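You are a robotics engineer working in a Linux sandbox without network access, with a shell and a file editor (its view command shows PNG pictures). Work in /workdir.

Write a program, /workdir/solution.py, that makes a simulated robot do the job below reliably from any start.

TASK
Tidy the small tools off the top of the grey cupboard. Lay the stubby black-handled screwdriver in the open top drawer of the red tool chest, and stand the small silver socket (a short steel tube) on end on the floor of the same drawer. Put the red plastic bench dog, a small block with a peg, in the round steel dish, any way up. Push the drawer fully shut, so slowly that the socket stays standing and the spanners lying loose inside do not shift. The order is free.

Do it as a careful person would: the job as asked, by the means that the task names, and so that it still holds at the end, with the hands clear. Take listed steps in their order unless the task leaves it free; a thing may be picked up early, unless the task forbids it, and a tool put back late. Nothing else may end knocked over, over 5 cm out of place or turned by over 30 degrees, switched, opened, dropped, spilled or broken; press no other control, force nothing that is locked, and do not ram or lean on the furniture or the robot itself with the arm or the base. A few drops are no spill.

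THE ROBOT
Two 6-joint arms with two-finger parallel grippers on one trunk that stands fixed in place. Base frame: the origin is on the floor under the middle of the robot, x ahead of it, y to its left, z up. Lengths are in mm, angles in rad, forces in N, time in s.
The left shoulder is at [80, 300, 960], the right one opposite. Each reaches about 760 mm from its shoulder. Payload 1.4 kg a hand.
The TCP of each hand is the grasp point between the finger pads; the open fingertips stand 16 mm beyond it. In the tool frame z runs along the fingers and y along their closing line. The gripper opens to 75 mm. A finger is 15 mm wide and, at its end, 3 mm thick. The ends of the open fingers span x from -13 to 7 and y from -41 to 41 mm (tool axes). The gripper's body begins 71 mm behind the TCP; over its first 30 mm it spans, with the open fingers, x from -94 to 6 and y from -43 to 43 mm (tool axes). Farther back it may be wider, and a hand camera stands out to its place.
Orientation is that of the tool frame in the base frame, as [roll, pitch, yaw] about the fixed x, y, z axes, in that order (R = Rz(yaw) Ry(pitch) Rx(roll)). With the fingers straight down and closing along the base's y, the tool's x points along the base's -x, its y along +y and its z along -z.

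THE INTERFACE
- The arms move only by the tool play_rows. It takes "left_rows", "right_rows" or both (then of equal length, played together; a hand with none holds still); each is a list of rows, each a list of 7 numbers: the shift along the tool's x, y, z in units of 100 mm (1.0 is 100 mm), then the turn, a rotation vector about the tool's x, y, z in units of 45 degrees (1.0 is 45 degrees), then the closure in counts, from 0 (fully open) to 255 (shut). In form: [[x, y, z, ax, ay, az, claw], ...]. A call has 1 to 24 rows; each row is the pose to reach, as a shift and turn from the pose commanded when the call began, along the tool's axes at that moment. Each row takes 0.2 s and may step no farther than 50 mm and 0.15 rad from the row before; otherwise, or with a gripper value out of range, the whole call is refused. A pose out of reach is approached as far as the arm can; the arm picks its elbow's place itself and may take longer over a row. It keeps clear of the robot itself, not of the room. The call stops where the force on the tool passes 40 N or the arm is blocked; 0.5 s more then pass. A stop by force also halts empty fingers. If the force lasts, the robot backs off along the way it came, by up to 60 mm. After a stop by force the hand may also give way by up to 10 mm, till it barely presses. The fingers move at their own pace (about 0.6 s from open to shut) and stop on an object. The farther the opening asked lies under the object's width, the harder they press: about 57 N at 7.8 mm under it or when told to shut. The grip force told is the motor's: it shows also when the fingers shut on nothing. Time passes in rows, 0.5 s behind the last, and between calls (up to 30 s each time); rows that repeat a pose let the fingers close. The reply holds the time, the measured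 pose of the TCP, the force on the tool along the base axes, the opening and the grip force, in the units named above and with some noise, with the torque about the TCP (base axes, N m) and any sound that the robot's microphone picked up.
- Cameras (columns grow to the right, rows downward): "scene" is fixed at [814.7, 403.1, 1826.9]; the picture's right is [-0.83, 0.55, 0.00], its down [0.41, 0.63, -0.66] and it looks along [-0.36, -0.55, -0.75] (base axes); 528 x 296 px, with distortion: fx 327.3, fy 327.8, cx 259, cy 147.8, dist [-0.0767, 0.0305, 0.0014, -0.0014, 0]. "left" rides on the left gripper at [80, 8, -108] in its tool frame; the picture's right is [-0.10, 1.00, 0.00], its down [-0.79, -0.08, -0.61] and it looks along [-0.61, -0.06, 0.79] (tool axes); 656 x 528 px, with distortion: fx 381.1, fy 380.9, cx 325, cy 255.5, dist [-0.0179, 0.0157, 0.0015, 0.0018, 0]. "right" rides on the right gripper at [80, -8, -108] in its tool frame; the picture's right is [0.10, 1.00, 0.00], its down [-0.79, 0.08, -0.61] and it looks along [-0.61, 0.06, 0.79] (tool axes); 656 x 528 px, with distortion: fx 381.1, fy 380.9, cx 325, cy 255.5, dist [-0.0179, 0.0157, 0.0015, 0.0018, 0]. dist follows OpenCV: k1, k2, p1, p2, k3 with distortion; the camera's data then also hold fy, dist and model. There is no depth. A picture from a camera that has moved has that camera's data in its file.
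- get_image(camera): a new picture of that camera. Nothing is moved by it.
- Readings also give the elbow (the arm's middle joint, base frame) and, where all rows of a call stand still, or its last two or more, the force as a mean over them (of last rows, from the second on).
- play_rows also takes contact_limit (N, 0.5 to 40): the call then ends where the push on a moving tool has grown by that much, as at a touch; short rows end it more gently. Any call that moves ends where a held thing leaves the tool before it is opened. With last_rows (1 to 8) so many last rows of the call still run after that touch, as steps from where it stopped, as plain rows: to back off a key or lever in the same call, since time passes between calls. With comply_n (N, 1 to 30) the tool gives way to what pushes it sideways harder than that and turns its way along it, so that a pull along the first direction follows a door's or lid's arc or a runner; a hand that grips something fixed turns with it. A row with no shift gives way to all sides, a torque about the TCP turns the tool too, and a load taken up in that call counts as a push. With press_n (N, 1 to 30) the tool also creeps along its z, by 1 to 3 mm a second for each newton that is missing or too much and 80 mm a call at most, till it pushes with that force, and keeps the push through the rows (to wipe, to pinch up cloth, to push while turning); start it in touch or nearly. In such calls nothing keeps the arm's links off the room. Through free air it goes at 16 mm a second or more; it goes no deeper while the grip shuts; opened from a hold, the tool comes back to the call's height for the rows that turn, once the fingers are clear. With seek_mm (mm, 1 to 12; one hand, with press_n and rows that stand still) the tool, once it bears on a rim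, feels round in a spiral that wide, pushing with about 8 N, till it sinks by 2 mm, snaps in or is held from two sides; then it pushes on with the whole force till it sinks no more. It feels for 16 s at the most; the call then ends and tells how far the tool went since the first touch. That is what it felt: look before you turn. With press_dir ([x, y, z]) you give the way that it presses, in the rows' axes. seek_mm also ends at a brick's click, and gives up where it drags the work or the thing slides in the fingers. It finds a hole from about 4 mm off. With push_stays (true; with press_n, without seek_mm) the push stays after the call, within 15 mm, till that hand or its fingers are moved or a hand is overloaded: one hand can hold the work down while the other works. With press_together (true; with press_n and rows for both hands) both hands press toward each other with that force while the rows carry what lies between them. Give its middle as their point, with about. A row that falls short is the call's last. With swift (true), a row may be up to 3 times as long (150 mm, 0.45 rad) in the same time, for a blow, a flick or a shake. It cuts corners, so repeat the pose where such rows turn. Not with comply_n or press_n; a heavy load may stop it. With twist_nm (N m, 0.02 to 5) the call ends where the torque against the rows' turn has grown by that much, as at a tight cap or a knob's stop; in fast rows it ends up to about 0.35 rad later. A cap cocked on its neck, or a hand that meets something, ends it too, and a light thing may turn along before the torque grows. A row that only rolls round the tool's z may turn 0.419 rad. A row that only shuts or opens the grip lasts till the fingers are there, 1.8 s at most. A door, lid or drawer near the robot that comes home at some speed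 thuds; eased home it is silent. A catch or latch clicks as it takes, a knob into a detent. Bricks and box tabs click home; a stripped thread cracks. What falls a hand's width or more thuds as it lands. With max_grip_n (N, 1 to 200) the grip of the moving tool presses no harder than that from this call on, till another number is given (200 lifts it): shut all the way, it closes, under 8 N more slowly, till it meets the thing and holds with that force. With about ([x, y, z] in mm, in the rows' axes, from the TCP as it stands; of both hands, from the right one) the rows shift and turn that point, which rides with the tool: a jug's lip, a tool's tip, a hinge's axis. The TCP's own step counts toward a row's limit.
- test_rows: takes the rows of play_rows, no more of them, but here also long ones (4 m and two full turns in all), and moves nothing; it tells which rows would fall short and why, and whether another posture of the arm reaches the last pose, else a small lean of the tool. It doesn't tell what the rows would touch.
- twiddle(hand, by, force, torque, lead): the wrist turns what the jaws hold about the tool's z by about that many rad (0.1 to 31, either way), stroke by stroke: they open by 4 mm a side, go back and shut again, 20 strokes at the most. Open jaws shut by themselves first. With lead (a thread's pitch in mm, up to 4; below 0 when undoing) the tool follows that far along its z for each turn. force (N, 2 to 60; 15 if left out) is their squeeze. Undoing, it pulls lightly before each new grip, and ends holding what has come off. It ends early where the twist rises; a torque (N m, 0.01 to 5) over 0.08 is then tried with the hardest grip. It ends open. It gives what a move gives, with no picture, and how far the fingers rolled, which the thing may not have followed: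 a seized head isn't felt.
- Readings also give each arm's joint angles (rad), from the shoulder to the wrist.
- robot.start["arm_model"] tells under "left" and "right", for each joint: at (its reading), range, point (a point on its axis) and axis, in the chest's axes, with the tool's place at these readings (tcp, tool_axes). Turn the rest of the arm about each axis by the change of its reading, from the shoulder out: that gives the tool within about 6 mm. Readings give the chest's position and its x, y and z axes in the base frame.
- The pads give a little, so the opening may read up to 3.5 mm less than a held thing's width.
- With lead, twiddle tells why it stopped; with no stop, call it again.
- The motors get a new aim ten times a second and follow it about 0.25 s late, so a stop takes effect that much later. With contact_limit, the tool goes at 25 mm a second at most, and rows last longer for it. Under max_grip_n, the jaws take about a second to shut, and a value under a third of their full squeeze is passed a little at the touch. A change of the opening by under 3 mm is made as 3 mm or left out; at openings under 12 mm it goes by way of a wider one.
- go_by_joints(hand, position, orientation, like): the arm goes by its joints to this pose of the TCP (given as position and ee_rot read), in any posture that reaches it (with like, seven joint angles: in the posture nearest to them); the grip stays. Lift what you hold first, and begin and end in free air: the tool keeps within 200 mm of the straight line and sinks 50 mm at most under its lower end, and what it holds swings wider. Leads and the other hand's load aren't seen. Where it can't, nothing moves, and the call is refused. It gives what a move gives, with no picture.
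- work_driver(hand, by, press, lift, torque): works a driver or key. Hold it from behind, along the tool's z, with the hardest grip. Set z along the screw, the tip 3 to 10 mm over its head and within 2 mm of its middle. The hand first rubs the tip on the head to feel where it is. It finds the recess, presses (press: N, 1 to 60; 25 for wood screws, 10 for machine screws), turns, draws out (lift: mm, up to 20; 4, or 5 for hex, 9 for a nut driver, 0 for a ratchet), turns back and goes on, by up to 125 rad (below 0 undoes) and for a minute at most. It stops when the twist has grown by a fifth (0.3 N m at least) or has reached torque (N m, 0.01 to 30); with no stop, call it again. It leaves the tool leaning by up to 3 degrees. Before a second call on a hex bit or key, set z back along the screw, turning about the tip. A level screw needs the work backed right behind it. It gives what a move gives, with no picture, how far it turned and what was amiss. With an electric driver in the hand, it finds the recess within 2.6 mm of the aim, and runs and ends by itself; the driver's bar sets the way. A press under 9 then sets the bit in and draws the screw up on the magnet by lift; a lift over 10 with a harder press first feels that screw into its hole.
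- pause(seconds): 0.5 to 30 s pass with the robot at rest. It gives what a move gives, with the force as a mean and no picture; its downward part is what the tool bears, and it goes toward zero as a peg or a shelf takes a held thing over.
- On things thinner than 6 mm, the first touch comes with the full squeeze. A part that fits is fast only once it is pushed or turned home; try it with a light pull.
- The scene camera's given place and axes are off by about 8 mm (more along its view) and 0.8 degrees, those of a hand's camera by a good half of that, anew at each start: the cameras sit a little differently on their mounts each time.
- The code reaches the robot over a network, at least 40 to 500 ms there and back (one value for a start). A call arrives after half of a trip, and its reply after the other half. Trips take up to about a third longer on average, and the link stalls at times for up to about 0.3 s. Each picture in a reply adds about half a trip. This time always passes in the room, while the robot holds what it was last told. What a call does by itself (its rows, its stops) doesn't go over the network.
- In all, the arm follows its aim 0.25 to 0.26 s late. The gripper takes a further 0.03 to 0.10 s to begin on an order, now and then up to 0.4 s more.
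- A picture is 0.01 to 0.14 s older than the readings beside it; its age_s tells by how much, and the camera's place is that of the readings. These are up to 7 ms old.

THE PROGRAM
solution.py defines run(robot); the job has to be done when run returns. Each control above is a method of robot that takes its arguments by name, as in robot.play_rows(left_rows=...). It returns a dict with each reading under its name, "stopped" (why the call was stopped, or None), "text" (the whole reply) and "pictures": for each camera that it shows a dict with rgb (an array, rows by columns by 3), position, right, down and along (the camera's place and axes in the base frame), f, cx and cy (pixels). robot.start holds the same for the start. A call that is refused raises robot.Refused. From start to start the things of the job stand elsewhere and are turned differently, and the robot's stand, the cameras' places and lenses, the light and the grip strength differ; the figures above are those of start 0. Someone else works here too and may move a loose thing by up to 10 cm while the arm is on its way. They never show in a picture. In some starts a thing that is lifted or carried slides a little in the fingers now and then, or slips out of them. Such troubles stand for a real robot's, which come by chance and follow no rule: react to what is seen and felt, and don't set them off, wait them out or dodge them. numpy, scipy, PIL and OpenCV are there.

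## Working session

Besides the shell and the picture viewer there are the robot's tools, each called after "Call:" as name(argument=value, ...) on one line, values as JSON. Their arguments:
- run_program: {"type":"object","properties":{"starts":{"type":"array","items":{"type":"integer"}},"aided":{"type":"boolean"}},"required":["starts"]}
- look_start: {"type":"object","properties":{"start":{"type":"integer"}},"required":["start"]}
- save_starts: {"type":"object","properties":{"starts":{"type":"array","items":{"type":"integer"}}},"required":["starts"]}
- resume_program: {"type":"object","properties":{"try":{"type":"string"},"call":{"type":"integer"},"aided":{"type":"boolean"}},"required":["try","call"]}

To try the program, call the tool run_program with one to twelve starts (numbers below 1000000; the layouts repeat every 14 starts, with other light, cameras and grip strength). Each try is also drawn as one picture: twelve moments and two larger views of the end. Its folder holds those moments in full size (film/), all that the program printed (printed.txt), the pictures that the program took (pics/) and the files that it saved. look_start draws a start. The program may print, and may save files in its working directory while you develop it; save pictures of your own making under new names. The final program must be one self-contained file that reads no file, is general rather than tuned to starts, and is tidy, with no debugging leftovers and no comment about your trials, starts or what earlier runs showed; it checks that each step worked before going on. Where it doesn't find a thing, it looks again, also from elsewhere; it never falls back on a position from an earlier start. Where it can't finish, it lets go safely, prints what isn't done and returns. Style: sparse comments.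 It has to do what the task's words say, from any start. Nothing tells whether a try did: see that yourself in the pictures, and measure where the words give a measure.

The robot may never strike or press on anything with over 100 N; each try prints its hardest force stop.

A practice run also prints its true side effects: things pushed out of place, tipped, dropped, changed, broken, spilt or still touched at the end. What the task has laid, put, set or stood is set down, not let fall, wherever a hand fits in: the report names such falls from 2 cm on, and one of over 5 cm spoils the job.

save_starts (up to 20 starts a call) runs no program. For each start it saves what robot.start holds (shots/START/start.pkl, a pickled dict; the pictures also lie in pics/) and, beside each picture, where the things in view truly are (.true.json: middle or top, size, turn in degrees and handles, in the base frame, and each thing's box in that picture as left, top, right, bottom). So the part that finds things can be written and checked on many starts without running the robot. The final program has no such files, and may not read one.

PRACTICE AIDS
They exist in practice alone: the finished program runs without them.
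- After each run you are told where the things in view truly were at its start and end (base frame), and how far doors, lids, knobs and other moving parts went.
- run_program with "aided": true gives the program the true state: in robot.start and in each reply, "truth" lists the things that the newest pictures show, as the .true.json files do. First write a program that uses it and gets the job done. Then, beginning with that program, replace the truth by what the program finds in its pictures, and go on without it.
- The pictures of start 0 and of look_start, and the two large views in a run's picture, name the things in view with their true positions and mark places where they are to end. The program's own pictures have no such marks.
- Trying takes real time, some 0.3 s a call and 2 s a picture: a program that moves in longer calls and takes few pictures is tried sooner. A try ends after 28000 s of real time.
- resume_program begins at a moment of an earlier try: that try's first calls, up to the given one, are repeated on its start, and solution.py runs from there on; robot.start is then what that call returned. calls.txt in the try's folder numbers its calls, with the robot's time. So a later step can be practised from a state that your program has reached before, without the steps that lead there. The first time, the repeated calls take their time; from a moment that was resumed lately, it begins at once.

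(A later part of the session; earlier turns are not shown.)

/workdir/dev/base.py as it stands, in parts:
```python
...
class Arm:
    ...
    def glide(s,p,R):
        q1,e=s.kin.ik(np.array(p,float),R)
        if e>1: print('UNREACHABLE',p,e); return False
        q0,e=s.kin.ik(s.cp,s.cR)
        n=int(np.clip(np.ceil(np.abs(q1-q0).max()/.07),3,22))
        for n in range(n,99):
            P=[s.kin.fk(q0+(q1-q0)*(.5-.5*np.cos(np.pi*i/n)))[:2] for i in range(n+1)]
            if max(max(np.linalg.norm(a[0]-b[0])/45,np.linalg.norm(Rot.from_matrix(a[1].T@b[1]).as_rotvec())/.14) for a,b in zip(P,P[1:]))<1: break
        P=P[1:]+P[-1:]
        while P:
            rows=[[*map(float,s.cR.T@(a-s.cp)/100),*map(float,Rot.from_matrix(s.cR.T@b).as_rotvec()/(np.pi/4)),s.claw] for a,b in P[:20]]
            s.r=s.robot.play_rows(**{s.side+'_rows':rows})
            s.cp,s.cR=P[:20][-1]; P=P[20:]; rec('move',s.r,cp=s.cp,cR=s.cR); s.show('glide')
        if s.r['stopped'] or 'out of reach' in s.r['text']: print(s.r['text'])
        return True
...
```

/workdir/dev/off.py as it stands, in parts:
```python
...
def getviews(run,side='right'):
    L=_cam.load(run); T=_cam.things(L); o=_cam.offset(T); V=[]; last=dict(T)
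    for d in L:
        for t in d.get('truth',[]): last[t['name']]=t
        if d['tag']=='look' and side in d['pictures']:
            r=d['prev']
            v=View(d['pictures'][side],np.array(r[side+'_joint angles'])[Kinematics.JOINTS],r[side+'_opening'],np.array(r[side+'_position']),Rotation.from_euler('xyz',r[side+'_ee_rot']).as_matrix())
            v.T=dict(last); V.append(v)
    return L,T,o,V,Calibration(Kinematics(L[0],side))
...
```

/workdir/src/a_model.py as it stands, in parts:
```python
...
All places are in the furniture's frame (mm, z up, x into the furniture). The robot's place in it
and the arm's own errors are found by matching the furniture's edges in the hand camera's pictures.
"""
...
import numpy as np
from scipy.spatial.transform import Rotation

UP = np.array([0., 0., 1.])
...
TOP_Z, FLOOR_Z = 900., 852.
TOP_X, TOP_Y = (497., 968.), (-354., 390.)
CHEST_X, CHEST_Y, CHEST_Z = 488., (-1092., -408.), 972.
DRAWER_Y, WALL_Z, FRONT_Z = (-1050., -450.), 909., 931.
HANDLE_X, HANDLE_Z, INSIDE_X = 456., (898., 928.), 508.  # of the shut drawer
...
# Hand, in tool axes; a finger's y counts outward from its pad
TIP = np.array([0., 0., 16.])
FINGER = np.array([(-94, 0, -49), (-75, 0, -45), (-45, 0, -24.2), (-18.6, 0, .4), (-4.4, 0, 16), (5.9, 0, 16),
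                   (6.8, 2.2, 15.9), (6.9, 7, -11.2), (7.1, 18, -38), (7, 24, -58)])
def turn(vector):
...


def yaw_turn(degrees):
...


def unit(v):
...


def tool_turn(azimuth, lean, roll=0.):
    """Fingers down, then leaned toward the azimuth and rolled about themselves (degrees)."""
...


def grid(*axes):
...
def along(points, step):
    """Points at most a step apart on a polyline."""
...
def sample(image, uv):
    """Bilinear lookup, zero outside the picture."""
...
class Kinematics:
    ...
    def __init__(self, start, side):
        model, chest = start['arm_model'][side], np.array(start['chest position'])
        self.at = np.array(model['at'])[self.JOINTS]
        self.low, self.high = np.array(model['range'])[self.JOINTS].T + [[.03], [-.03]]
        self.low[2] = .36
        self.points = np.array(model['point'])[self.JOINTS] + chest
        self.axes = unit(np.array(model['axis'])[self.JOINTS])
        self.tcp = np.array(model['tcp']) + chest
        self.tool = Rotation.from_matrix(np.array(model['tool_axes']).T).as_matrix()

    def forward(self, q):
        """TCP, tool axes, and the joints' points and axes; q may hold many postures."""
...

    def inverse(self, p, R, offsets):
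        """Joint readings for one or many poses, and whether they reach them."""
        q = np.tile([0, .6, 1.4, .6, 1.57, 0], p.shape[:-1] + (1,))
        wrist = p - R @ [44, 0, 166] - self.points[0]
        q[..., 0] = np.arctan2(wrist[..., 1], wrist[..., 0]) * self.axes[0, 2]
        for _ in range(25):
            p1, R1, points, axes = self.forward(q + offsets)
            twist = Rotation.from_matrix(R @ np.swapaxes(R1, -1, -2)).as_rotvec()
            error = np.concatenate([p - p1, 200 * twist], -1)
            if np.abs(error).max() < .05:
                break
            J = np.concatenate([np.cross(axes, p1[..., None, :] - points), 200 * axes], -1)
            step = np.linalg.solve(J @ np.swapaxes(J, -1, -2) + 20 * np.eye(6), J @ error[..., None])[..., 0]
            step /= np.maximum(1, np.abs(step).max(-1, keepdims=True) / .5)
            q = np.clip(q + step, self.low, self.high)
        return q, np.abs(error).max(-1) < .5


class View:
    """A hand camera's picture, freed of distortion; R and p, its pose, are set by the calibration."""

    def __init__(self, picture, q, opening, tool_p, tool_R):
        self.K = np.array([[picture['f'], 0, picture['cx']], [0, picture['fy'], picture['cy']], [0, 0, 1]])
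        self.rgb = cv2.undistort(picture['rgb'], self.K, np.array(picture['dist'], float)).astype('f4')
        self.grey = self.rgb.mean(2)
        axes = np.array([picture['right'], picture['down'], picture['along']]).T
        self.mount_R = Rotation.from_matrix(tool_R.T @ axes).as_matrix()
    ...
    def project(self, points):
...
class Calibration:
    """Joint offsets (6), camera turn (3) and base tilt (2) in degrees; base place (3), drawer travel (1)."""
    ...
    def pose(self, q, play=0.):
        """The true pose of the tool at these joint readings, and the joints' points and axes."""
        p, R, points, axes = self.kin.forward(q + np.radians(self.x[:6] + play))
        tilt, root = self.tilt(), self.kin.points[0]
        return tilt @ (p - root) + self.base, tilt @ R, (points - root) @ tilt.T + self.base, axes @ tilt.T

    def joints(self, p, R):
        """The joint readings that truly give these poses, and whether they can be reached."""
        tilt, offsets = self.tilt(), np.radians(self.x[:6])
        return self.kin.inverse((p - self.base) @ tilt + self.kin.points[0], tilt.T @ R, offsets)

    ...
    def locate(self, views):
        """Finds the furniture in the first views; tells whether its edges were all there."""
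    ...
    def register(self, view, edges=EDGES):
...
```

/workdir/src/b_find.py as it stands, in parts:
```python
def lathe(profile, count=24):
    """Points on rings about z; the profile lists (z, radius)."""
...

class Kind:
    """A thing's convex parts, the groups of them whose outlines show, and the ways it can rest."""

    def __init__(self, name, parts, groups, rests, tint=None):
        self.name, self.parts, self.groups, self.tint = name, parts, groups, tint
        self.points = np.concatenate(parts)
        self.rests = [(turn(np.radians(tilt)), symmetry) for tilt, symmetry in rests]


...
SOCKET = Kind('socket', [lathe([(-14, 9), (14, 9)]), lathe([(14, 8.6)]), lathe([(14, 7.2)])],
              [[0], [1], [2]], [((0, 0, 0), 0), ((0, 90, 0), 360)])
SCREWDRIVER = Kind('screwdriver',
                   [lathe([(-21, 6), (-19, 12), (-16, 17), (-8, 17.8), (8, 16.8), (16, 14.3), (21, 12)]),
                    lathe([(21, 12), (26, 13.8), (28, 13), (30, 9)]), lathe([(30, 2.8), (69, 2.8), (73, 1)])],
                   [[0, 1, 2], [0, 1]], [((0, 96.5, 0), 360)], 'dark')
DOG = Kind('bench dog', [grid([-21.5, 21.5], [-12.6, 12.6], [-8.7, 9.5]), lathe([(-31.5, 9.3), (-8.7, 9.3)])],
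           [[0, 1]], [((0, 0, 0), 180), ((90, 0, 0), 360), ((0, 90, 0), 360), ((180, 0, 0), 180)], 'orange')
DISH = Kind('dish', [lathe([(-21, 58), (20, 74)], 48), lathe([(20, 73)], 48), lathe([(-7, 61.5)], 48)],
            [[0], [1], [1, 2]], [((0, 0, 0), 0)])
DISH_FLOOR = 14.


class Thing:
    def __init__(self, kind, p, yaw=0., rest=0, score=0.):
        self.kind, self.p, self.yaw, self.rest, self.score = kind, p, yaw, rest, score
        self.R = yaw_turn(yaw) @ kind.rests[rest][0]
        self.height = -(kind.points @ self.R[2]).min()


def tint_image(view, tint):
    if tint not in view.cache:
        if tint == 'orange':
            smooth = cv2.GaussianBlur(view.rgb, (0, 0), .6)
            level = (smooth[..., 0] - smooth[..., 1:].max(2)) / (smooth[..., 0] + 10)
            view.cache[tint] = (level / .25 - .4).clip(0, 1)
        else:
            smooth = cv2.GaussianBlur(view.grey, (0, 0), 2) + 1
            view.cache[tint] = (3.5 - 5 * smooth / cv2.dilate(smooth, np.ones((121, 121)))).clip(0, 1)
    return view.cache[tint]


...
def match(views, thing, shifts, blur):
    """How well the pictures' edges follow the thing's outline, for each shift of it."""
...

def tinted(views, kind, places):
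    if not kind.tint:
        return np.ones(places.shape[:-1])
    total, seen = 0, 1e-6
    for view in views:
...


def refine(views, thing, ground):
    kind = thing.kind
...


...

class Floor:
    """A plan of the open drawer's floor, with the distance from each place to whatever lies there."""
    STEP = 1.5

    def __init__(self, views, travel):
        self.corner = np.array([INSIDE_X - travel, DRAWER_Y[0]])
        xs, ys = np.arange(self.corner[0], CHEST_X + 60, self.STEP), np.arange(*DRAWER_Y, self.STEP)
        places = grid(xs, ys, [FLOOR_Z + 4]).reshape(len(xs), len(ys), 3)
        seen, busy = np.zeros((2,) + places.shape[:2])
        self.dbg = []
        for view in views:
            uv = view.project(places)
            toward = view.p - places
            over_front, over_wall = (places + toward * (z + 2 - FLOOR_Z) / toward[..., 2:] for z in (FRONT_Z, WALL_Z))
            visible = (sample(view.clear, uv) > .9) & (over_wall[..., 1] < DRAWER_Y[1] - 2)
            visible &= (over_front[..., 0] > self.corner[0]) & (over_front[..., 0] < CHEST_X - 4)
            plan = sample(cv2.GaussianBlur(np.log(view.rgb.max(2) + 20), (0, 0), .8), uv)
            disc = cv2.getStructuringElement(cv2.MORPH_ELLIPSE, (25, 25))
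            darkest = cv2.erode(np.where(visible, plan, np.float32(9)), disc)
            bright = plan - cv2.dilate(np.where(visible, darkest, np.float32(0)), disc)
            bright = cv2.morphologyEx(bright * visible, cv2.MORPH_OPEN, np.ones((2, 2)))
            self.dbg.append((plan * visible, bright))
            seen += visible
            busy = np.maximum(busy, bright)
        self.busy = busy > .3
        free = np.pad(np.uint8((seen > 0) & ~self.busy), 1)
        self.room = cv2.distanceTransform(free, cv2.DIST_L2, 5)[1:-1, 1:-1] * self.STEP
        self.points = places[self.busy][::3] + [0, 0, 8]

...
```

View /tmp/m.png

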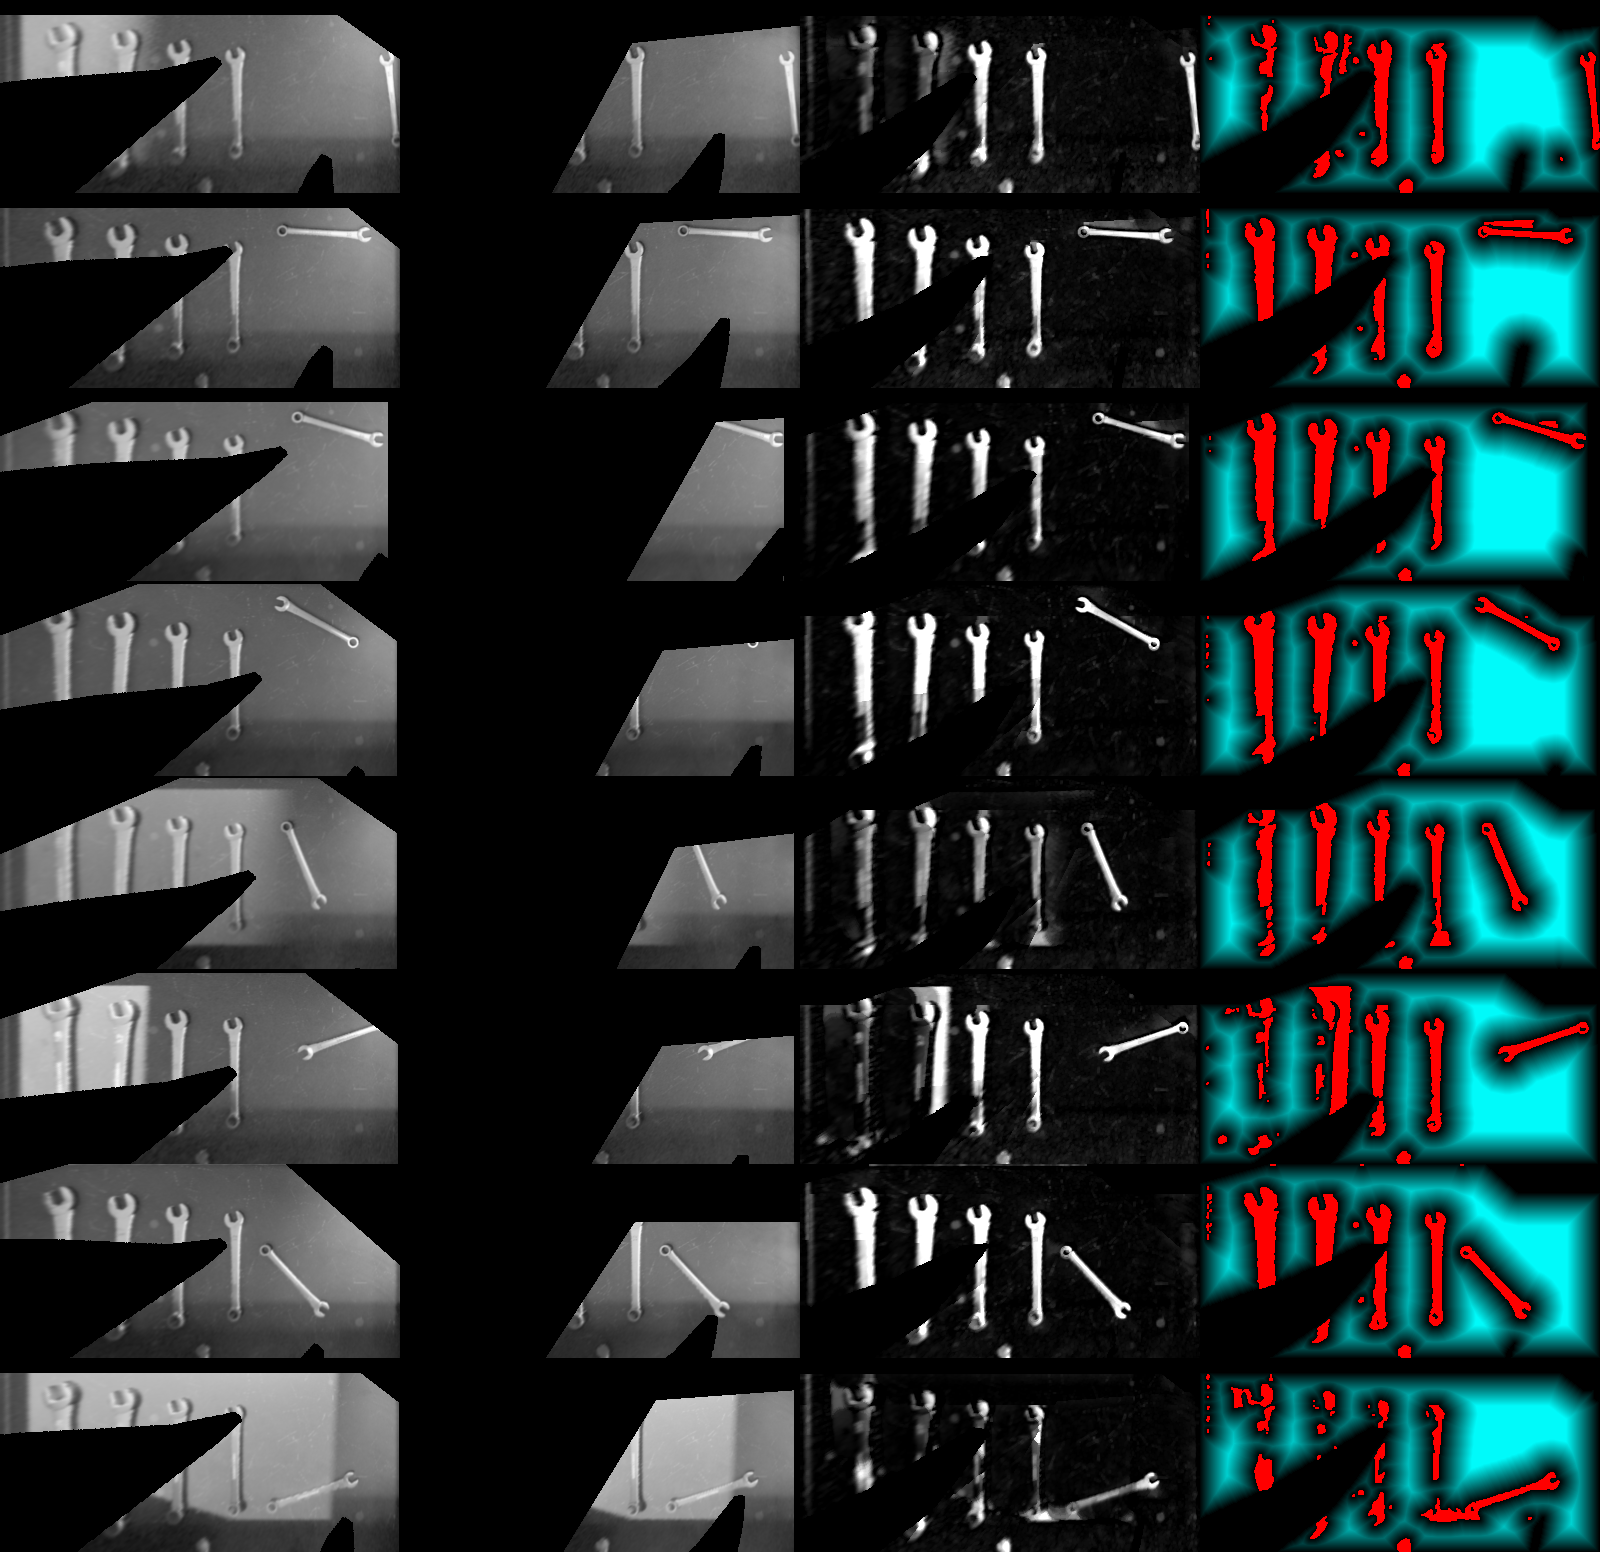

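```bash
cd /workdir/src; python3 - <<'E'
s=open('a_model.py').read()
old=s[s.index("    def inverse("):s.index("class View")]
s=s.replace(old,'''    def inverse(self, p, R, offsets, start=None, lever=200.):
        """Joint readings for one or many poses, and whether they reach them; a short lever lets the tool lean."""
        q = np.tile([0, .6, 1.4, .6, 1.57, 0] if start is None else start, p.shape[:-1] + (1,))
        if start is None:
            wrist = p - R @ WRIST - self.points[0]
            q[..., 0] = np.arctan2(wrist[..., 1], wrist[..., 0]) * self.axes[0, 2]
        for _ in range(22):
            p1, R1, points, axes = self.forward(q + offsets)
            twist = Rotation.from_matrix(R @ np.swapaxes(R1, -1, -2)).as_rotvec()
            error = np.concatenate([p - p1, lever * twist], -1)[..., None]
            if np.abs(error).max() < .05:
                break
            J = np.concatenate([np.cross(axes, p1[..., None, :] - points), lever * axes], -1)
            pull = J @ error
            held = ((q <= self.low) & (pull[..., 0] < 0)) | ((q >= self.high) & (pull[..., 0] > 0))
            damping = np.where(held, 1e9, 20)[..., None] * np.eye(6)
            step = np.linalg.solve(J @ np.swapaxes(J, -1, -2) + damping, pull)[..., 0]
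            q = np.clip(q + step / np.maximum(1, np.abs(step).max(-1, keepdims=True) / .5), self.low, self.high)
        return q, np.abs(error).max((-1, -2)) < .5


''')
s=s.replace('''    def joints(self, p, R):''','''    def joints(self, p, R, **options):''').replace("tilt.T @ R, offsets)","tilt.T @ R, offsets, **options)")
s=s.replace("return tilt @ (p - root) + self.base,","return (p - root) @ tilt.T + self.base,")
s=s.replace("TIP = np.array([0., 0., 16.])","TIP, WRIST = np.array([0., 0., 16.]), np.array([-44., 0., -166.])")
s=s.replace("wrist = p - R @ WRIST","wrist = p + R @ WRIST")
s=s.replace('''        if start is None:
            wrist''','''        if start is None:
            wrist''')
open('a_model.py','w').write(s)

s=open('b_find.py').read()
old=s[s.index("class Thing"):s.index("def tint_image")]
s=s.replace(old,'''class Thing:
    def __init__(self, kind, p, yaw=0., rest=0, ground=TOP_Z, score=0.):
        self.kind, self.p, self.yaw, self.rest, self.ground, self.score = kind, p, yaw, rest, ground, score
        self.R = yaw_turn(yaw) @ kind.rests[rest][0]
        self.height = -(kind.points @ self.R[2]).min()

    def moved(self, shift, yaw, score=0.):
        return Thing(self.kind, self.p + shift, self.yaw + yaw, self.rest, self.ground, score)

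    def points(self):
        return self.kind.points @ self.R.T + self.p


''')
old=s[s.index("def refine("):s.index("class Floor")]
s=s.replace(old,'''def refine(views, thing):
    for step, swing, blur in ((2, 7, 2), (1.5, 5, 1.2), (1, 3, 1.2), (.6, 2, .8), (.4, 1, .8)):
        shifts = step * grid(range(-2, 3), range(-2, 3), [-.7, 0, .7])
        lifted = (thing.p[2] + shifts[:, 2] - thing.ground - thing.height) ** 2 / 900
        trials = []
        for yaw in (0, -swing, swing) if thing.kind.rests[thing.rest][1] else (0,):
            score = match(views, thing.moved(0, yaw), shifts, blur) - lifted
            trials.append(thing.moved(shifts[score.argmax()], yaw, score.max()))
        thing = max(trials, key=lambda t: t.score)
    return thing


def search(views, kind, cells, rests=None):
    """The best fit of a thing that rests within 15 mm of one of the cells (points on the ground)."""
    shifts = grid(*[np.arange(-15, 16, 2.5)] * 2, [0])
    fits = []
    for rest in rests or range(len(kind.rests)):
        trials = []
        for cell in cells:
            thing = Thing(kind, cell, 0, rest, cell[2])
            thing.p = cell + thing.height * UP
            on_dark = kind.tint == 'dark' and not TOP_Z <= cell[2] < FRONT_Z
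            near = shifts[tinted(views, None if on_dark else kind.tint, thing.p + shifts) > .5]
            for yaw in np.arange(0, kind.rests[rest][1] or 1, 15.) if len(near) else []:
                score = match(views, thing.moved(0, yaw), near, 2)
                trials.append(thing.moved(near[score.argmax()], yaw, score.max()))
        fits += [refine(views, t) for t in sorted(trials, key=lambda t: -t.score)[:6]]
    return max(fits, key=lambda t: t.score, default=None)


def cells_in(x, y, z):
    return grid(*[np.linspace(low + 15, high - 15, int((high - low) / 30) + 1) for low, high in (x, y)], [z])


''')
old=s[s.index("def tinted("):s.index("def refine(")]
s=s.replace(old,'''def tinted(views, tint, places):
    total, seen = 0, 1e-3
    for view in views:
        uv = view.project(places)
        clear = sample(view.clear, uv)
        total, seen = total + clear * (sample(tint_image(view, tint), uv) if tint else 1), seen + clear
    return total / seen


''')
old=s[s.index("class Floor"):]
s=s.replace(old,'''class Floor:
    """A plan of the open drawer's floor, with the distance from each place to whatever lies there."""
    STEP = 1.5

    def __init__(self, views, travel):
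        self.corner = np.array([INSIDE_X - travel, NEAR_HALF[0]])
        xs, ys = np.arange(self.corner[0], CHEST_X + 60, self.STEP), np.arange(*NEAR_HALF, self.STEP)
        places = grid(xs, ys, [FLOOR_Z + 4]).reshape(len(xs), len(ys), 3)
        seen, busy = np.zeros((2,) + places.shape[:2], bool)
        disc = cv2.getStructuringElement(cv2.MORPH_ELLIPSE, (21, 21))
        for view in views:
            uv, toward = view.project(places), view.p - places
            at_front, at_wall = (places + toward * (z + 2 - FLOOR_Z) / toward[..., 2:] for z in (FRONT_Z, WALL_Z))
            visible = (sample(view.clear, uv) > .9) & (at_wall[..., 1] < DRAWER_Y[1] - 2)
            visible &= (at_front[..., 0] > self.corner[0]) & (at_front[..., 0] < CHEST_X - 4)
            plan = sample(cv2.GaussianBlur(np.log(view.rgb.max(2) + 20), (0, 0), .8), uv)
            for level in (plan, -plan):
                lowest = cv2.erode(np.where(visible, level, np.float32(9)), disc)
                contrast = (level - cv2.dilate(np.where(visible, lowest, np.float32(-9)), disc)) * visible
                busy |= cv2.morphologyEx(contrast, cv2.MORPH_OPEN, np.ones((2, 2))) > .27
            seen |= visible
        free = np.pad(np.uint8(seen & ~busy), 1)
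        self.room = cv2.distanceTransform(free, cv2.DIST_L2, 5)[1:-1, 1:-1] * self.STEP
        self.points = places[busy][::5] + 3 * UP

    def room_at(self, points):
        return sample(self.room, ((points[..., :2] - self.corner) / self.STEP)[..., ::-1])
''')
open('b_find.py','w').write(s)
s=open('a_model.py').read()
s=s.replace("DRAWER_Y, WALL_Z, FRONT_Z = (-1050., -450.), 909., 931.","DRAWER_Y, NEAR_HALF, WALL_Z, FRONT_Z = (-1050., -450.), (-780., -450.), 909., 931.")
s=s.replace("from scipy.spatial.transform","from scipy.spatial import cKDTree\nfrom scipy.spatial.transform")
open('a_model.py','w').write(s)
E
cat > c_arm.py <<'E'


class Failed(Exception):
    pass


def hand_points(opening, side):
    """Points on the hand in tool axes, each with the margin that it should keep."""
    far, near = along(FINGER[:6], 6), along(FINGER[5:], 6)
    plate = np.concatenate([along(np.array([p, [6, 0, p[2]]]), 14) for p in far[::2]] + [far])
    back = plate + np.outer(np.interp(-plate[:, 2], -FINGER[6:, 2], FINGER[6:, 1]), [0, 1, 0])
    finger = np.r_[plate, back, near * [1, 0, 1], near] + [0, opening / 2, 0]
    body = np.r_[grid(np.linspace(-94, 8, 6), np.linspace(-48, 48, 7), [-58, -100]),
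                 lathe([(z, 45) for z in range(-130, -280, -30)], 10) + [-44, 0, 0]]
    camera = np.array([(x, y, z) for x, z in ((30, -112), (52, -112), (74, -104), (88, -104), (100, -121), (84, -136))
                       for y in (-6, 8, 22)]) * [1, 1 if side == 'left' else -1, 1]
    points = np.r_[finger, finger * [1, -1, 1], body, camera]
    return np.c_[points, np.interp(-points[:, 2], [-16, 60], [1, 6])]


def placed(points, p, R):
    return points[..., :3] @ np.swapaxes(R, -1, -2) + p[..., None, :]


class Room:
    """What the hand has to keep clear of."""

    def __init__(self, calibration, loose=()):
        back, (x, y) = calibration.travel, calibration.x[11:13]
        self.boxes = np.array([
            [(TOP_X[0], TOP_Y[0], 0), (1000, TOP_Y[1], TOP_Z)],
            [(CHEST_X, CHEST_Y[0], 0), (1000, CHEST_Y[1], CHEST_Z)],
            [(HANDLE_X - back, DRAWER_Y[0], 0), (CHEST_X, DRAWER_Y[1] + 16, FLOOR_Z)],
            [(INSIDE_X - back, DRAWER_Y[1], 0), (CHEST_X, DRAWER_Y[1] + 16, WALL_Z)],
            [(HANDLE_X - back, DRAWER_Y[0], 0), (INSIDE_X - back, DRAWER_Y[1] + 18, FRONT_Z)],
            [(x - 200, y - 400, 0), (x + 140, y + 400, 890)]], float)
        self.loose = [cKDTree(points) for points in loose if len(points)]

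    def clearance(self, points, p, R):
        """By how much the hand's points keep more than their margins, in each pose."""
        world = placed(points, p, R)
        least = np.full(world.shape[:-1], 40.)
        for low, high in self.boxes:
            out = np.maximum(low - world, world - high)
            least = np.minimum(least, np.linalg.norm(out.clip(0), axis=-1) + out.max(-1).clip(None, 0))
        for tree in self.loose:
            near = ((world > tree.mins - 30) & (world < tree.maxes + 30)).all(-1)
            least[near] = np.minimum(least[near], tree.query(world[near], distance_upper_bound=40)[0] - 5)
        return (least - points[:, 3]).min(-1)


class Arm:
    def __init__(self, robot, side):
        self.robot, self.side, self.reply = robot, side, robot.start
        self.kin = Kinematics(robot.start, side)
        self.cal = Calibration(self.kin)
        self.aim, self.claw, self.aim_known = self.q, 0, False

    def read(self, name):
        return np.array(self.reply[f'{self.side}_{name}'])

    @property
    def q(self):
        return self.read('joint angles')[Kinematics.JOINTS]

    @property
    def opening(self):
        return float(self.read('opening'))

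    def pose(self):
        return self.cal.pose(self.q)[:2]

    def picture(self):
        picture = self.robot.get_image(camera=self.side)['pictures'][self.side]
        tool = Rotation.from_euler('xyz', self.read('ee_rot')).as_matrix()
        return View(picture, self.q, self.opening, self.read('position'), tool)

    def play(self, postures):
        """One call; tells whether it ran to its end."""
        (p0, R0), (p, R) = self.kin.forward(self.aim)[:2], self.kin.forward(postures)[:2]
        turns = Rotation.from_matrix(R0.T @ R).as_rotvec() / (np.pi / 4)
        rows = np.c_[(p - p0) @ R0 / 100, turns, np.full(len(p), self.claw)]
        self.reply = self.robot.play_rows(**{self.side + '_rows': rows.tolist()})
        ended = not self.reply['stopped'] and 'out of reach' not in self.reply['text']
        if not ended: note('STOP', self.reply['text'][:400])  #dev
        self.aim, self.aim_known = (postures[-1], self.aim_known) if ended else (self.q, False)
        return ended

    def follow(self, postures, speed=160.):
        """Moves along a path in joint space, easing in and out, at this peak speed (mm/s)."""
        path = along(np.vstack([self.aim, postures]).clip(self.kin.low - .02, self.kin.high + .02), .005)
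        path[0] = self.aim
        p, R = self.kin.forward(path)[:2]
        turns = Rotation.from_matrix(np.swapaxes(R[:-1], 1, 2) @ R[1:]).magnitude()
        rows = np.maximum(np.linalg.norm(np.diff(p, axis=0), axis=1) / (.2 * speed), turns / .12)
        rows = np.r_[0, np.cumsum(np.maximum(rows, np.abs(np.diff(path, axis=0)).max(1) / .12) + 1e-9)]
        calls = int(rows[-1] / 14) + 1
        count = int(rows[-1] / calls * np.pi / 2) + 1
        eased = np.r_[.5 - .5 * np.cos(np.linspace(0, np.pi, count + 1)[1:]), 1]
        for call in range(calls):
            at = (call + eased) / calls * rows[-1]
            if not self.play(np.stack([np.interp(at, rows, joint) for joint in path.T], 1)):
                return False
        return True

    def reset_aim(self):
        """After a stop the commanded pose is not known; in free air this sets it anew."""
        if not self.aim_known:
            p, R = self.kin.forward(self.aim)[:2]
            angles = Rotation.from_matrix(R).as_euler('xyz')
            self.reply = self.robot.go_by_joints(hand=self.side, position=p.tolist(), orientation=angles.tolist(),
                                                 like=self.read('joint angles').tolist())
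            self.aim_known = not self.reply['stopped']

    def grip(self, opening):
        self.claw = round(255 * (1 - np.clip(opening / 75, 0, 1)))
        self.play(np.tile(self.aim, (4, 1)))

    def shift_to(self, p, R, speed=60., lever=200.):
        """A straight move by as much as the measured pose lacks, which takes out the joints' lag."""
        p0, R0 = self.pose()
        part = np.linspace(0, 1, int(np.linalg.norm(p - p0) / 15) + 2)[1:, None]
        turns = R0 @ turn(part * Rotation.from_matrix(R0.T @ R).as_rotvec())
        q = self.cal.joints(p0 + part * (p - p0), turns, start=self.q, lever=lever)[0]
        return self.follow(q + (self.aim - self.q).clip(-.06, .06), speed)

    def settle(self, p, R, tolerance=1.2, tries=3):
        for _ in range(tries):
            now, turned = self.pose()
            if np.linalg.norm(p - now) < tolerance and Rotation.from_matrix(turned.T @ R).magnitude() < .02:
                break
            if not self.shift_to(p, R, 40):
                return False
        return True

    def rise(self, q, height):
        """Postures from q straight up to this height; the tool leans where the wrist needs it."""
        path, (p, R) = [q], self.cal.pose(q)[:2]
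        for z in np.arange(height, p[2] + 5, -30)[::-1]:
            path.append(self.cal.joints(np.r_[p[:2], z], R, start=path[-1], lever=40.)[0])
        return path

    def travel(self, goal, points, room):
        """Goes to a posture by the lowest path that keeps clear."""
        if not self.aim_known:
            self.follow(self.rise(self.aim, 1010), 80)
            self.reset_aim()
        best = -np.inf, None
        for height in (0, 950, 975, 1000, 1025, 1050, 1080):
            path = np.array(self.rise(self.aim, height) + self.rise(goal, height)[::-1])
            p, R = self.cal.pose(along(path, .02))[:2]
            clearance = room.clearance(points, p, R)
            way = np.r_[0, np.cumsum(np.linalg.norm(np.diff(p, axis=0), axis=1))]
            wanted = np.minimum(clearance[0] + (way - 60).clip(0) / 5, clearance[-1] + (way[-1] - way - 60).clip(0) / 5)
            spare = (clearance - np.minimum(wanted - 1, 18)).min()
            best = max(best, (spare, path), key=lambda pair: pair[0])
            if spare >= 0:
                break
        note('travel', height, round(best[0], 1))  #dev
        return self.follow(best[1])

    def choose(self, p, R, cost, points, room, backs=(0,), count=1):
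        """The cheapest poses that are in reach and clear, also when drawn back along the tool by these amounts."""
        span = np.linalg.norm(p + R @ WRIST - self.cal.base - 45 * UP, axis=1)
        order = [i for i in np.argsort(cost) if np.isfinite(cost[i]) and 200 < span[i] < 640]
        found = []
        for first in range(0, len(order), 600):
            k = np.array(order[first:first + 600])
            if len(found) >= count and cost[k[0]] > found[count - 1][0]:
                break
            extra = np.zeros(len(k))
            for back in backs[::-1]:
                at = p[k] - back * R[k, :, 2]
                q, good = self.cal.joints(at, R[k])
                k, q, at, extra = k[good], q[good], at[good], extra[good]
                clearance = room.clearance(points, at, R[k])
                limit = np.minimum(q - self.kin.low, self.kin.high - q).min(1)
                extra = np.maximum(extra, (5 - clearance).clip(0) ** 2 / 16 + 8 * (.12 - limit).clip(0))
                k, q, extra = k[clearance > -3], q[clearance > -3], extra[clearance > -3]
                if not len(k):
                    break
            found += [(cost[i] + e + abs(posture[4] - np.pi / 2), i, posture) for i, e, posture in zip(k, extra, q)]
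            found.sort(key=lambda item: item[0])
        return found[:count]
E
cat > d_task.py <<'E'


X_AXIS, Y_AXIS = np.eye(3)[:2]
HOVER = 45.
SURVEY = [(-15, 320, 1075, 18, 0), (5, 345, 1100, 23, 0), (28, 360, 1130, 29, 0), (-42, 300, 1055, 13, 0),
          (-55, 230, 1060, 25, -30)]
SURVEY_MORE = [(-25, 290, 1045, 11, -25), (-62, 280, 1030, 6, 25), (-5, 400, 1110, 30, 20), (15, 300, 1080, 18, -20)]


def grip_sites(thing):
    """Where to grip: point, axis, whether to close across it (else along), width, most skew, most tilt, cost."""
    if thing.kind is SOCKET:
        return [((0, 0, z), UP, True, 18, 1, 0, 0) for z in ((8,), (-5, 5))[thing.rest]]
    if thing.kind is SCREWDRIVER:
        return [((0, 0, 1), UP, True, 35, 31, 30, 0), ((0, 0, 50), UP, True, 5.6, 1, 60, 4)]
    return ([((x, 0, z), Y_AXIS, False, 25, 40, 30, abs(x) / 12 + z / 8) for x in (-16, -9, 0, 9, 16) for z in (0, 5)]
            + [((0, y, z), X_AXIS, False, 43, 22, 15, .7 + abs(y) / 8 + z / 8) for y in (-7, 0, 7) for z in (0, 5)]
            + [((0, 0, -22), UP, True, 18.6, 1, 15, 2)] * (thing.rest > 0))


class Grasp:
    def __init__(self, thing, p, R, width, gap, cost):
        self.thing, self.p, self.R, self.width, self.gap, self.cost = thing, p, R, width, gap, cost

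    def following(self, thing):
        """The same grasp on the same thing, found a little elsewhere."""
        yaw = yaw_turn(thing.yaw - self.thing.yaw)
        return Grasp(thing, thing.p + yaw @ (self.p - self.thing.p), yaw @ self.R, self.width, self.gap, self.cost)

    def held_points(self):
        points = (self.thing.points()[::3] - self.p) @ self.R
        return np.c_[points, np.zeros(len(points))]


class Job:
    def __init__(self, robot):
        self.arm = Arm(robot, 'right')
        self.cal = self.arm.cal
        self.known, self.floor, self.held = {}, None, None

    # Looking

    def hand(self, opening=None):
        points = hand_points(self.arm.opening if opening is None else opening, self.arm.side)
        return np.r_[points, self.held.held_points()] if self.held else points

    def room(self, without=None):
        loose = [thing.points() for kind, thing in self.known.items() if kind is not without]
        return Room(self.cal, loose + ([self.floor.points] if self.floor else []))

    def look(self):
        view = self.arm.picture()
        self.cal.register(view)
        seen(view, self.cal)  #dev
        return view

    def survey_views(self, poses):
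        arm, views = self.arm, []
        for azimuth, radius, z, lean, roll in poses:
            p = np.r_[arm.kin.points[0, :2], z] + radius * yaw_turn(azimuth)[:, 0]
            arm.follow([arm.kin.inverse(p, tool_turn(azimuth, lean, roll), 0)[0]], 220)
            arm.reset_aim()
            views.append(arm.picture())
        return views

    def survey(self):
        self.arm.follow(self.arm.rise(self.arm.aim, 1020))
        views = self.survey_views(SURVEY)
        if not self.cal.locate(views):
            views += self.survey_views(SURVEY_MORE)
            if not self.cal.locate(views):
                raise Failed('the furniture was not recognised')
        note('located', np.hstack(self.cal.quality), self.cal.x)  #dev
        for view in views: seen(view, self.cal)  #dev
        self.lens = views[0].mount_p, views[0].mount_R @ unit(np.array([0, -.36, 1]))
        self.map_floor(views[3:])
        for kind in (DISH, DOG, SCREWDRIVER, SOCKET):
            self.find(kind, views[:3], self.cells(kind, top_only=True), [0])

    def look_at(self, target, distance=300., side=0.):
        """Takes a picture of a place from as steeply above as the arm allows; side turns the viewpoint."""
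        toward = np.degrees(np.arctan2(*(target - self.cal.base)[1::-1]))
        swing, lean, roll, far = grid([-30, -15, 0, 15, 30], range(-8, 56, 4), [-25, 0, 25], [0, 40, 80, 140]).T
        R = tool_turn(toward + swing, lean, roll)
        p = target - (R @ (self.lens[0] + np.outer(distance + far, self.lens[1]))[..., None])[..., 0]
        cost = np.abs(swing - side) / 15 + np.abs(lean - 8) / 15 + np.abs(roll) / 25 + far / 80
        points = self.hand() + [0, 0, 0, 15]
        for _, _, q in self.arm.choose(p, R, cost, points, self.room()):
            self.arm.travel(q, self.hand(), self.room())
        return self.look()

    def map_floor(self, views=()):
        middle = (INSIDE_X - self.cal.travel + CHEST_X) / 2 + 20
        self.floor_views = [*views] + [self.look_at(np.array([middle, DRAWER_Y[1] - y, FLOOR_Z]), 330) for y in (170, 60)]
        self.floor = Floor(self.floor_views, self.cal.travel)
        seen_floor(self.floor)  #dev

    def cells(self, kind, top_only=False):
        """Points on everything that a thing may rest on."""
        cells = cells_in((TOP_X[0], 860), (TOP_Y[0], 280), TOP_Z)
        if kind is not DISH and DISH in self.known:
            dish = self.known[DISH].p * [1, 1, 0]
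            cells = cells[np.linalg.norm((cells - dish)[:, :2], axis=1) > 62]
            if not top_only:
                cells = np.r_[cells, cells_in((-55, 55), (-55, 55), TOP_Z + DISH_FLOOR) + dish]
        if kind is DISH or top_only:
            return cells
        return np.r_[cells, cells_in((INSIDE_X - self.cal.travel, CHEST_X + 20), NEAR_HALF, FLOOR_Z)]

    def cells_near(self, kind, p, radius):
        cells = self.cells(kind)
        return cells[np.linalg.norm((cells - p)[:, :2], axis=1) < radius + 22]

    def find(self, kind, views, cells, rests=None):
        for other in self.known.values():
            if other.kind not in (kind, DISH):
                cells = cells[np.linalg.norm((cells - other.p)[:, :2], axis=1) > 15]
        thing = search(views, kind, cells, rests)
        found(kind, thing, views)  #dev
        if thing and thing.score > kind.enough:
            self.known[kind] = thing
            return thing

    def hunt(self, kind, near=None):
        """Looks for a thing, first where it was and then everywhere."""
        self.known.pop(kind, None)
        if near is not None:
            views = []
            for side in (0, 30):
                views.append(self.look_at(near, 300, side))
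                if self.find(kind, views, self.cells_near(kind, near, 130)):
                    return self.known[kind]
        middle = (INSIDE_X - self.cal.travel + CHEST_X) / 2 + 20
        places = [*grid([600], [-270, -120, 30, 170], [TOP_Z]), *grid([middle], [-520, -660], [FLOOR_Z]),
                  *grid([740], [-250, -50], [TOP_Z])]
        for place in sorted(places, key=lambda p: np.linalg.norm(p - (self.arm.pose()[0] if near is None else near))):
            views = [self.look_at(place, 320, side) for side in (-15, 15)]
            if self.find(kind, views, self.cells_near(kind, place, 140)):
                return self.known[kind]
        raise Failed(f'the {kind.name} was not found')

    # Planning

    def grasps(self, thing):
        """Ways to grip a thing, the best first."""
        heading, tilt, lean = grid(range(0, 360, 15), np.arange(-60, 61, 7.5), range(-36, 73, 3)).T
        turns = yaw_turn(thing.yaw + heading) @ turn(np.outer(np.radians(tilt), X_AXIS)) @ tool_turn(0, lean)
        room, grasps = self.room(thing.kind), []
        sites = grip_sites(thing)
        for width in {site[3] for site in sites}:
            p, R, cost = [], [], []
            for point, axis, across, _, most_skew, most_tilt, extra in (s for s in sites if s[3] == width):
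                skew = np.degrees(np.arccos(np.abs(turns[:, :, 1] @ thing.R @ axis).clip(0, 1)))
                skew = 90 - skew if across else skew
                k = (skew < most_skew + np.abs(tilt) / 8) & (np.abs(tilt) <= most_tilt)
                awkward = (skew[k] / 16) ** 2 + (tilt[k] / (most_tilt + 1)) ** 2 * 2 + ((lean[k] - 15) / 30) ** 2
                for depth in (0, 4, 8, 11):
                    p.append(thing.p + thing.R @ point - depth * turns[k, :, 2])
                    R.append(turns[k])
                    cost.append(extra + awkward + (depth / 8) ** 2)
            p, R, cost = map(np.concatenate, (p, R, cost))
            for gap, extra in ((min(74, width + 30), 0), (width + 14, .7)):
                chosen = self.arm.choose(p, R, cost + extra, hand_points(gap, self.arm.side), room, (0, HOVER), 40)
                grasps += [Grasp(thing, p[i], R[i], width, gap, total) for total, i, _ in chosen]
        return sorted(grasps, key=lambda grasp: grasp.cost)

    def destination(self, grasp):
        """Where to set a thing down: the tool's pose there and the thing as it will lie."""
        thing, kind = grasp.thing, grasp.thing.kind
        rest, turns = thing.rest, [np.eye(3)]
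        if kind is DOG:
            spots = grid(*[range(-32, 33, 8)] * 2, [0]) + np.r_[self.known[DISH].p[:2], TOP_Z + DISH_FLOOR]
        else:
            spots = grid(np.arange(INSIDE_X - self.cal.travel + 30, CHEST_X - 20, 12), np.arange(*NEAR_HALF, 12), [FLOOR_Z])
        model = Thing(kind, np.zeros(3), thing.yaw, rest)
        ground, model.p = spots[0, 2], model.height * UP
        i, j = grid(range(len(spots)), range(36)).astype(int).T
        yaws = yaw_turn(np.arange(36) * 10.)
        footprint = (model.points()[::5] @ np.swapaxes(yaws, 1, 2))[j] + spots[i, None]
        if kind is DOG:
            room = 61 - np.linalg.norm(footprint[..., :2] - self.known[DISH].p[:2], axis=2).max(1)
        else:
            room = self.floor.room_at(footprint).min(1)
        for other in self.known.values():
            if other.kind not in (kind, DISH):
                room = np.minimum(room, cKDTree(other.points()).query(footprint, distance_upper_bound=60)[0].min(1) - 8)
        cost = np.where(room > 5, ((36 - room).clip(0) / 12) ** 2, np.inf)
        if kind is SCREWDRIVER:
            cost += np.sin(np.radians(thing.yaw + 10. * j)) ** 2 / 2
        R = (yaws @ grasp.R)[j]
        p = spots[i] + (yaws @ (model.p + grasp.p - thing.p))[j]
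        for total, k, _ in self.arm.choose(p, R, cost, hand_points(grasp.width + 14, self.arm.side), self.room(kind), (0, 20)):
            note('destination', round(total, 2), spots[i[k]], 10 * j[k], round(room[k]))  #dev
            return p[k], R[k], Thing(kind, spots[i[k]] + model.p, thing.yaw + 10. * j[k], rest, ground)

    def plan(self, thing):
        tried = []
        for grasp in self.grasps(thing):
            if len(tried) < 8 and all(np.linalg.norm(grasp.R[2] - row) > .1 for row in tried):
                if self.destination(grasp):
                    note('grasp', thing.kind.name, round(grasp.cost, 2), grasp.width, grasp.gap, grasp.R[2], (thing.p - grasp.p) @ grasp.R)  #dev
                    return grasp
                tried.append(grasp.R[2])
        raise Failed(f'the {thing.kind.name} is out of reach')

    # Handling

    def check(self, thing):
        """Looks whether a thing is still there; returns it as seen now."""
        view = self.look()
        now = refine([view], thing)
        found(thing.kind, now, [view])  #dev
        if now.score < thing.kind.enough + .1:
            now = self.find(thing.kind, [view], self.cells_near(thing.kind, thing.p, 30))
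        if now:
            self.known[thing.kind] = now
        return now

    def pick(self, thing):
        """Grips and lifts a thing; returns False if it is no longer where it was seen."""
        arm, kind = self.arm, thing.kind
        grasp = self.plan(thing)
        hover = grasp.p - HOVER * grasp.R[:, 2]
        arm.travel(self.cal.joints(hover, grasp.R)[0], self.hand(), self.room())
        for back in (HOVER, 0, 0):
            if not back:
                arm.grip(grasp.gap)
                if not (arm.shift_to(grasp.p - 10 * grasp.R[:, 2], grasp.R) and arm.settle(grasp.p, grasp.R)):
                    break
            now = self.check(grasp.thing)
            if not now or now.rest != thing.rest or np.linalg.norm(now.p - thing.p) > 20 or abs(now.yaw - thing.yaw) > 20:
                break
            grasp = grasp.following(now)
            miss = np.abs((grasp.p - arm.pose()[0]) @ grasp.R)
            note('miss', (grasp.p - arm.pose()[0]) @ grasp.R)  #dev
            if back:
                arm.shift_to(grasp.p - 32 * grasp.R[:, 2], grasp.R)
            elif (miss < [4, 2, 4]).all() or (arm.settle(grasp.p, grasp.R) and miss.max() < 6):
                p, R = arm.pose()
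                arm.grip(0)
                self.held = Grasp(now, p + R[:, 1] * ((now.p + now.R @ [0, 0, 0] - p) @ R[:, 1]) * 0, R, grasp.width, grasp.gap, 0)
                del self.known[kind]
                note('gripped', arm.opening)  #dev
                arm.shift_to(p + 30 * UP, R, lever=40.)
                note('lifted', arm.opening)  #dev
                return True
        self.withdraw()
        return False

    def holding(self):
        width = self.held.width
        return .6 * width - 2.5 < self.arm.opening < width + 20

    def withdraw(self, back=HOVER):
        p, R = self.arm.pose()
        self.arm.shift_to(p - back * R[:, 2], R, lever=40.)
        self.arm.grip(75)

    def set_down(self, p, R):
        """Lowers the held thing until the hand stops sinking."""
        arm = self.arm
        arm.shift_to(p + 18 * UP, R)
        arm.shift_to(p + 7 * UP, R, 40)
        stalled, steps = 0, []
        while stalled < 4 and arm.pose()[0][2] > p[2] - 9:
            now = arm.pose()[0]
            steps.append(arm.aim)
            if not arm.shift_to(now - 3 * UP, arm.pose()[1], 20):
                return
            sunk = now[2] - arm.pose()[0][2]
            stalled = stalled + 3 - sunk if sunk < 1.5 else 0
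            note('down', (arm.pose()[0] - p).round(1), arm.read('force'))  #dev
        if stalled:
            arm.follow([steps[-2]], 20)

    def place(self):
        arm, grasp = self.arm, self.held
        p, R, thing = self.destination(grasp)
        self.look()  #dev
        above = arm.rise(self.cal.joints(p, R)[0], p[2] + 35)[-1]
        arm.travel(above, self.hand(), self.room())
        self.look()  #dev
        note('arrived', arm.opening)  #dev
        if not self.holding():
            return None
        self.set_down(p, R)
        self.look()  #dev
        arm.grip(arm.opening + 16)
        self.held = None
        self.known[thing.kind] = thing
        p, R = arm.pose()
        arm.shift_to(p - 20 * R[:, 2], R, 40)
        arm.follow(arm.rise(arm.aim, p[2] + 60), 80)
        arm.grip(75)
        return thing

    def is_done(self, thing):
        if thing.kind is DOG:
            return np.linalg.norm((thing.p - self.known[DISH].p)[:2]) < 58
        return thing.ground == FLOOR_Z and thing.rest == 0

    def tidy(self, kind):
        for _ in range(7):
            thing = self.known.get(kind) or self.hunt(kind)
            if self.is_done(thing):
                return
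            if not self.pick(thing):
                self.hunt(kind, thing.p)
                continue
            put = self.place() if self.holding() else None
            if not put:
                self.held = None
                self.arm.grip(75)
                self.hunt(kind, thing.p)
            elif not self.check(put):
                self.hunt(kind, put.p)
        raise Failed(f'the {kind.name} did not get to its place')

    def shut_drawer(self):
        arm, cal = self.arm, self.cal
        arm.grip(0)
        hand, room = self.hand(), self.room()
        azimuth, lean, roll, y = grid(range(-60, 31, 15), range(15, 61, 5), range(-90, 91, 30), range(-500, -700, -30)).T
        R = tool_turn(azimuth, lean, roll)
        points = hand[:, :3] @ np.swapaxes(R, 1, 2)
        z = HANDLE_Z[0] + 9 - points[:, hand[:, 2] > 10, 2].mean(1)
        touching = points[..., 2] + z[:, None] < HANDLE_Z[1] + 3
        p = np.c_[HANDLE_X - np.where(touching, points[..., 0], -99).max(1), y, z]
        cost = np.abs(lean - 40) / 20 + np.abs(azimuth) / 60 + np.abs(y + 540) / 100 + (HANDLE_X - p[:, 0]) / 20
        room.boxes, room.loose = room.boxes[[0, 1, 5]], []
        for back in (-10, cal.travel / 2, cal.travel + 15):
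            q, good = cal.joints(p - back * X_AXIS, R)
            cost += np.where(good & (room.clearance(hand, p - back * X_AXIS, R) > 8), 0, np.inf)
            cost += 4 * (.2 - np.minimum(q - arm.kin.low, arm.kin.high - q).min(1)).clip(0)
        k = cost.argmin()
        note('push', cost[k], azimuth[k], lean[k], roll[k], p[k], cal.travel)  #dev
        if not np.isfinite(cost[k]):
            raise Failed('the drawer is out of reach')
        home, R = p[k], R[k]
        arm.travel(arm.rise(q[k], FRONT_Z + 40)[-1], hand, self.room())
        start = home - (cal.travel + 15) * X_AXIS
        arm.shift_to(start + 15 * UP, R)
        arm.settle(start, R, 2)
        for _ in range(40):
            left = home[0] - arm.pose()[0][0]
            step = min(50, left - 25) if left > 32 else 6
            arm.shift_to(home - (left - step) * X_AXIS, R, 30 if step > 6 else 12)
            moved = left - home[0] + arm.pose()[0][0]
            note('push', (arm.pose()[0] - home).round(1), arm.read('force'), arm.reply['text'].split('\n')[-1][:80] if 'sound' in arm.reply['text'] else '')  #dev
            if left < 12 and moved < 1.5 and abs(arm.read('force')[0]) > 28 or left < -12:
                break
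        arm.shift_to(home - 40 * X_AXIS, R)
        arm.follow(arm.rise(arm.aim, 1020))
        arm.grip(75)


def run(robot):
    job = Job(robot)
    try:
        job.survey()
        for kind in (SCREWDRIVER, SOCKET, DOG):
            job.tidy(kind)
        job.shut_drawer()
    except Failed as reason:
        print('Not done:', reason)
E
python3 - <<'E'
s=open('b_find.py').read()
s=s.replace("def __init__(self, name, parts, groups, rests, tint=None):\n        self.name, self.parts, self.groups, self.tint = name, parts, groups, tint","def __init__(self, name, parts, groups, rests, enough, tint=None):\n        self.name, self.parts, self.groups, self.enough, self.tint = name, parts, groups, enough, tint")
s=s.replace("((0, 90, 0), 360)])\nSCREW","((0, 90, 0), 360)], .33)\nSCREW").replace("360)], 'dark')","360)], .3, 'dark')").replace("180)], 'orange')","180)], .33, 'orange')").replace("[((0, 0, 0), 0)])\nDISH_FLOOR","[((0, 0, 0), 0)], .27)\nDISH_FLOOR")
s=s.replace("        self.points = np.concatenate(parts)\n","        self.points = np.concatenate([skin(part) for part in parts])\n")
s=s.replace('''class Kind:''','''def skin(part):
    """Points about 5 mm apart on the edges of a convex part."""
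    if np.ptp(part[:, 2]) == 0:
        return part
    faces = ConvexHull(part).simplices
    points = np.concatenate([along(part[[a, b, c, a]], 5) for a, b, c in faces])
    return points[np.unique(np.floor(points / 4), axis=0, return_index=True)[1]]


class Kind:''')
s=s.replace("self.height = -(kind.points @ self.R[2]).min()","self.height = -(np.concatenate(kind.parts) @ self.R[2]).min()")
open('b_find.py','w').write(s)
s=open('a_model.py').read()
s=s.replace("import cKDTree","import ConvexHull, cKDTree")
open('a_model.py','w').write(s)
E
python3 - <<'E'
for f in 'a_model b_find'.split(): exec(open(f'/workdir/src/{f}.py').read())
for k in (SOCKET,SCREWDRIVER,DOG,DISH): print(k.name,k.points.shape)
E
```

```text
socket (156, 3)
screwdriver (506, 3)
bench dog (264, 3)
dish (2011, 3)
```

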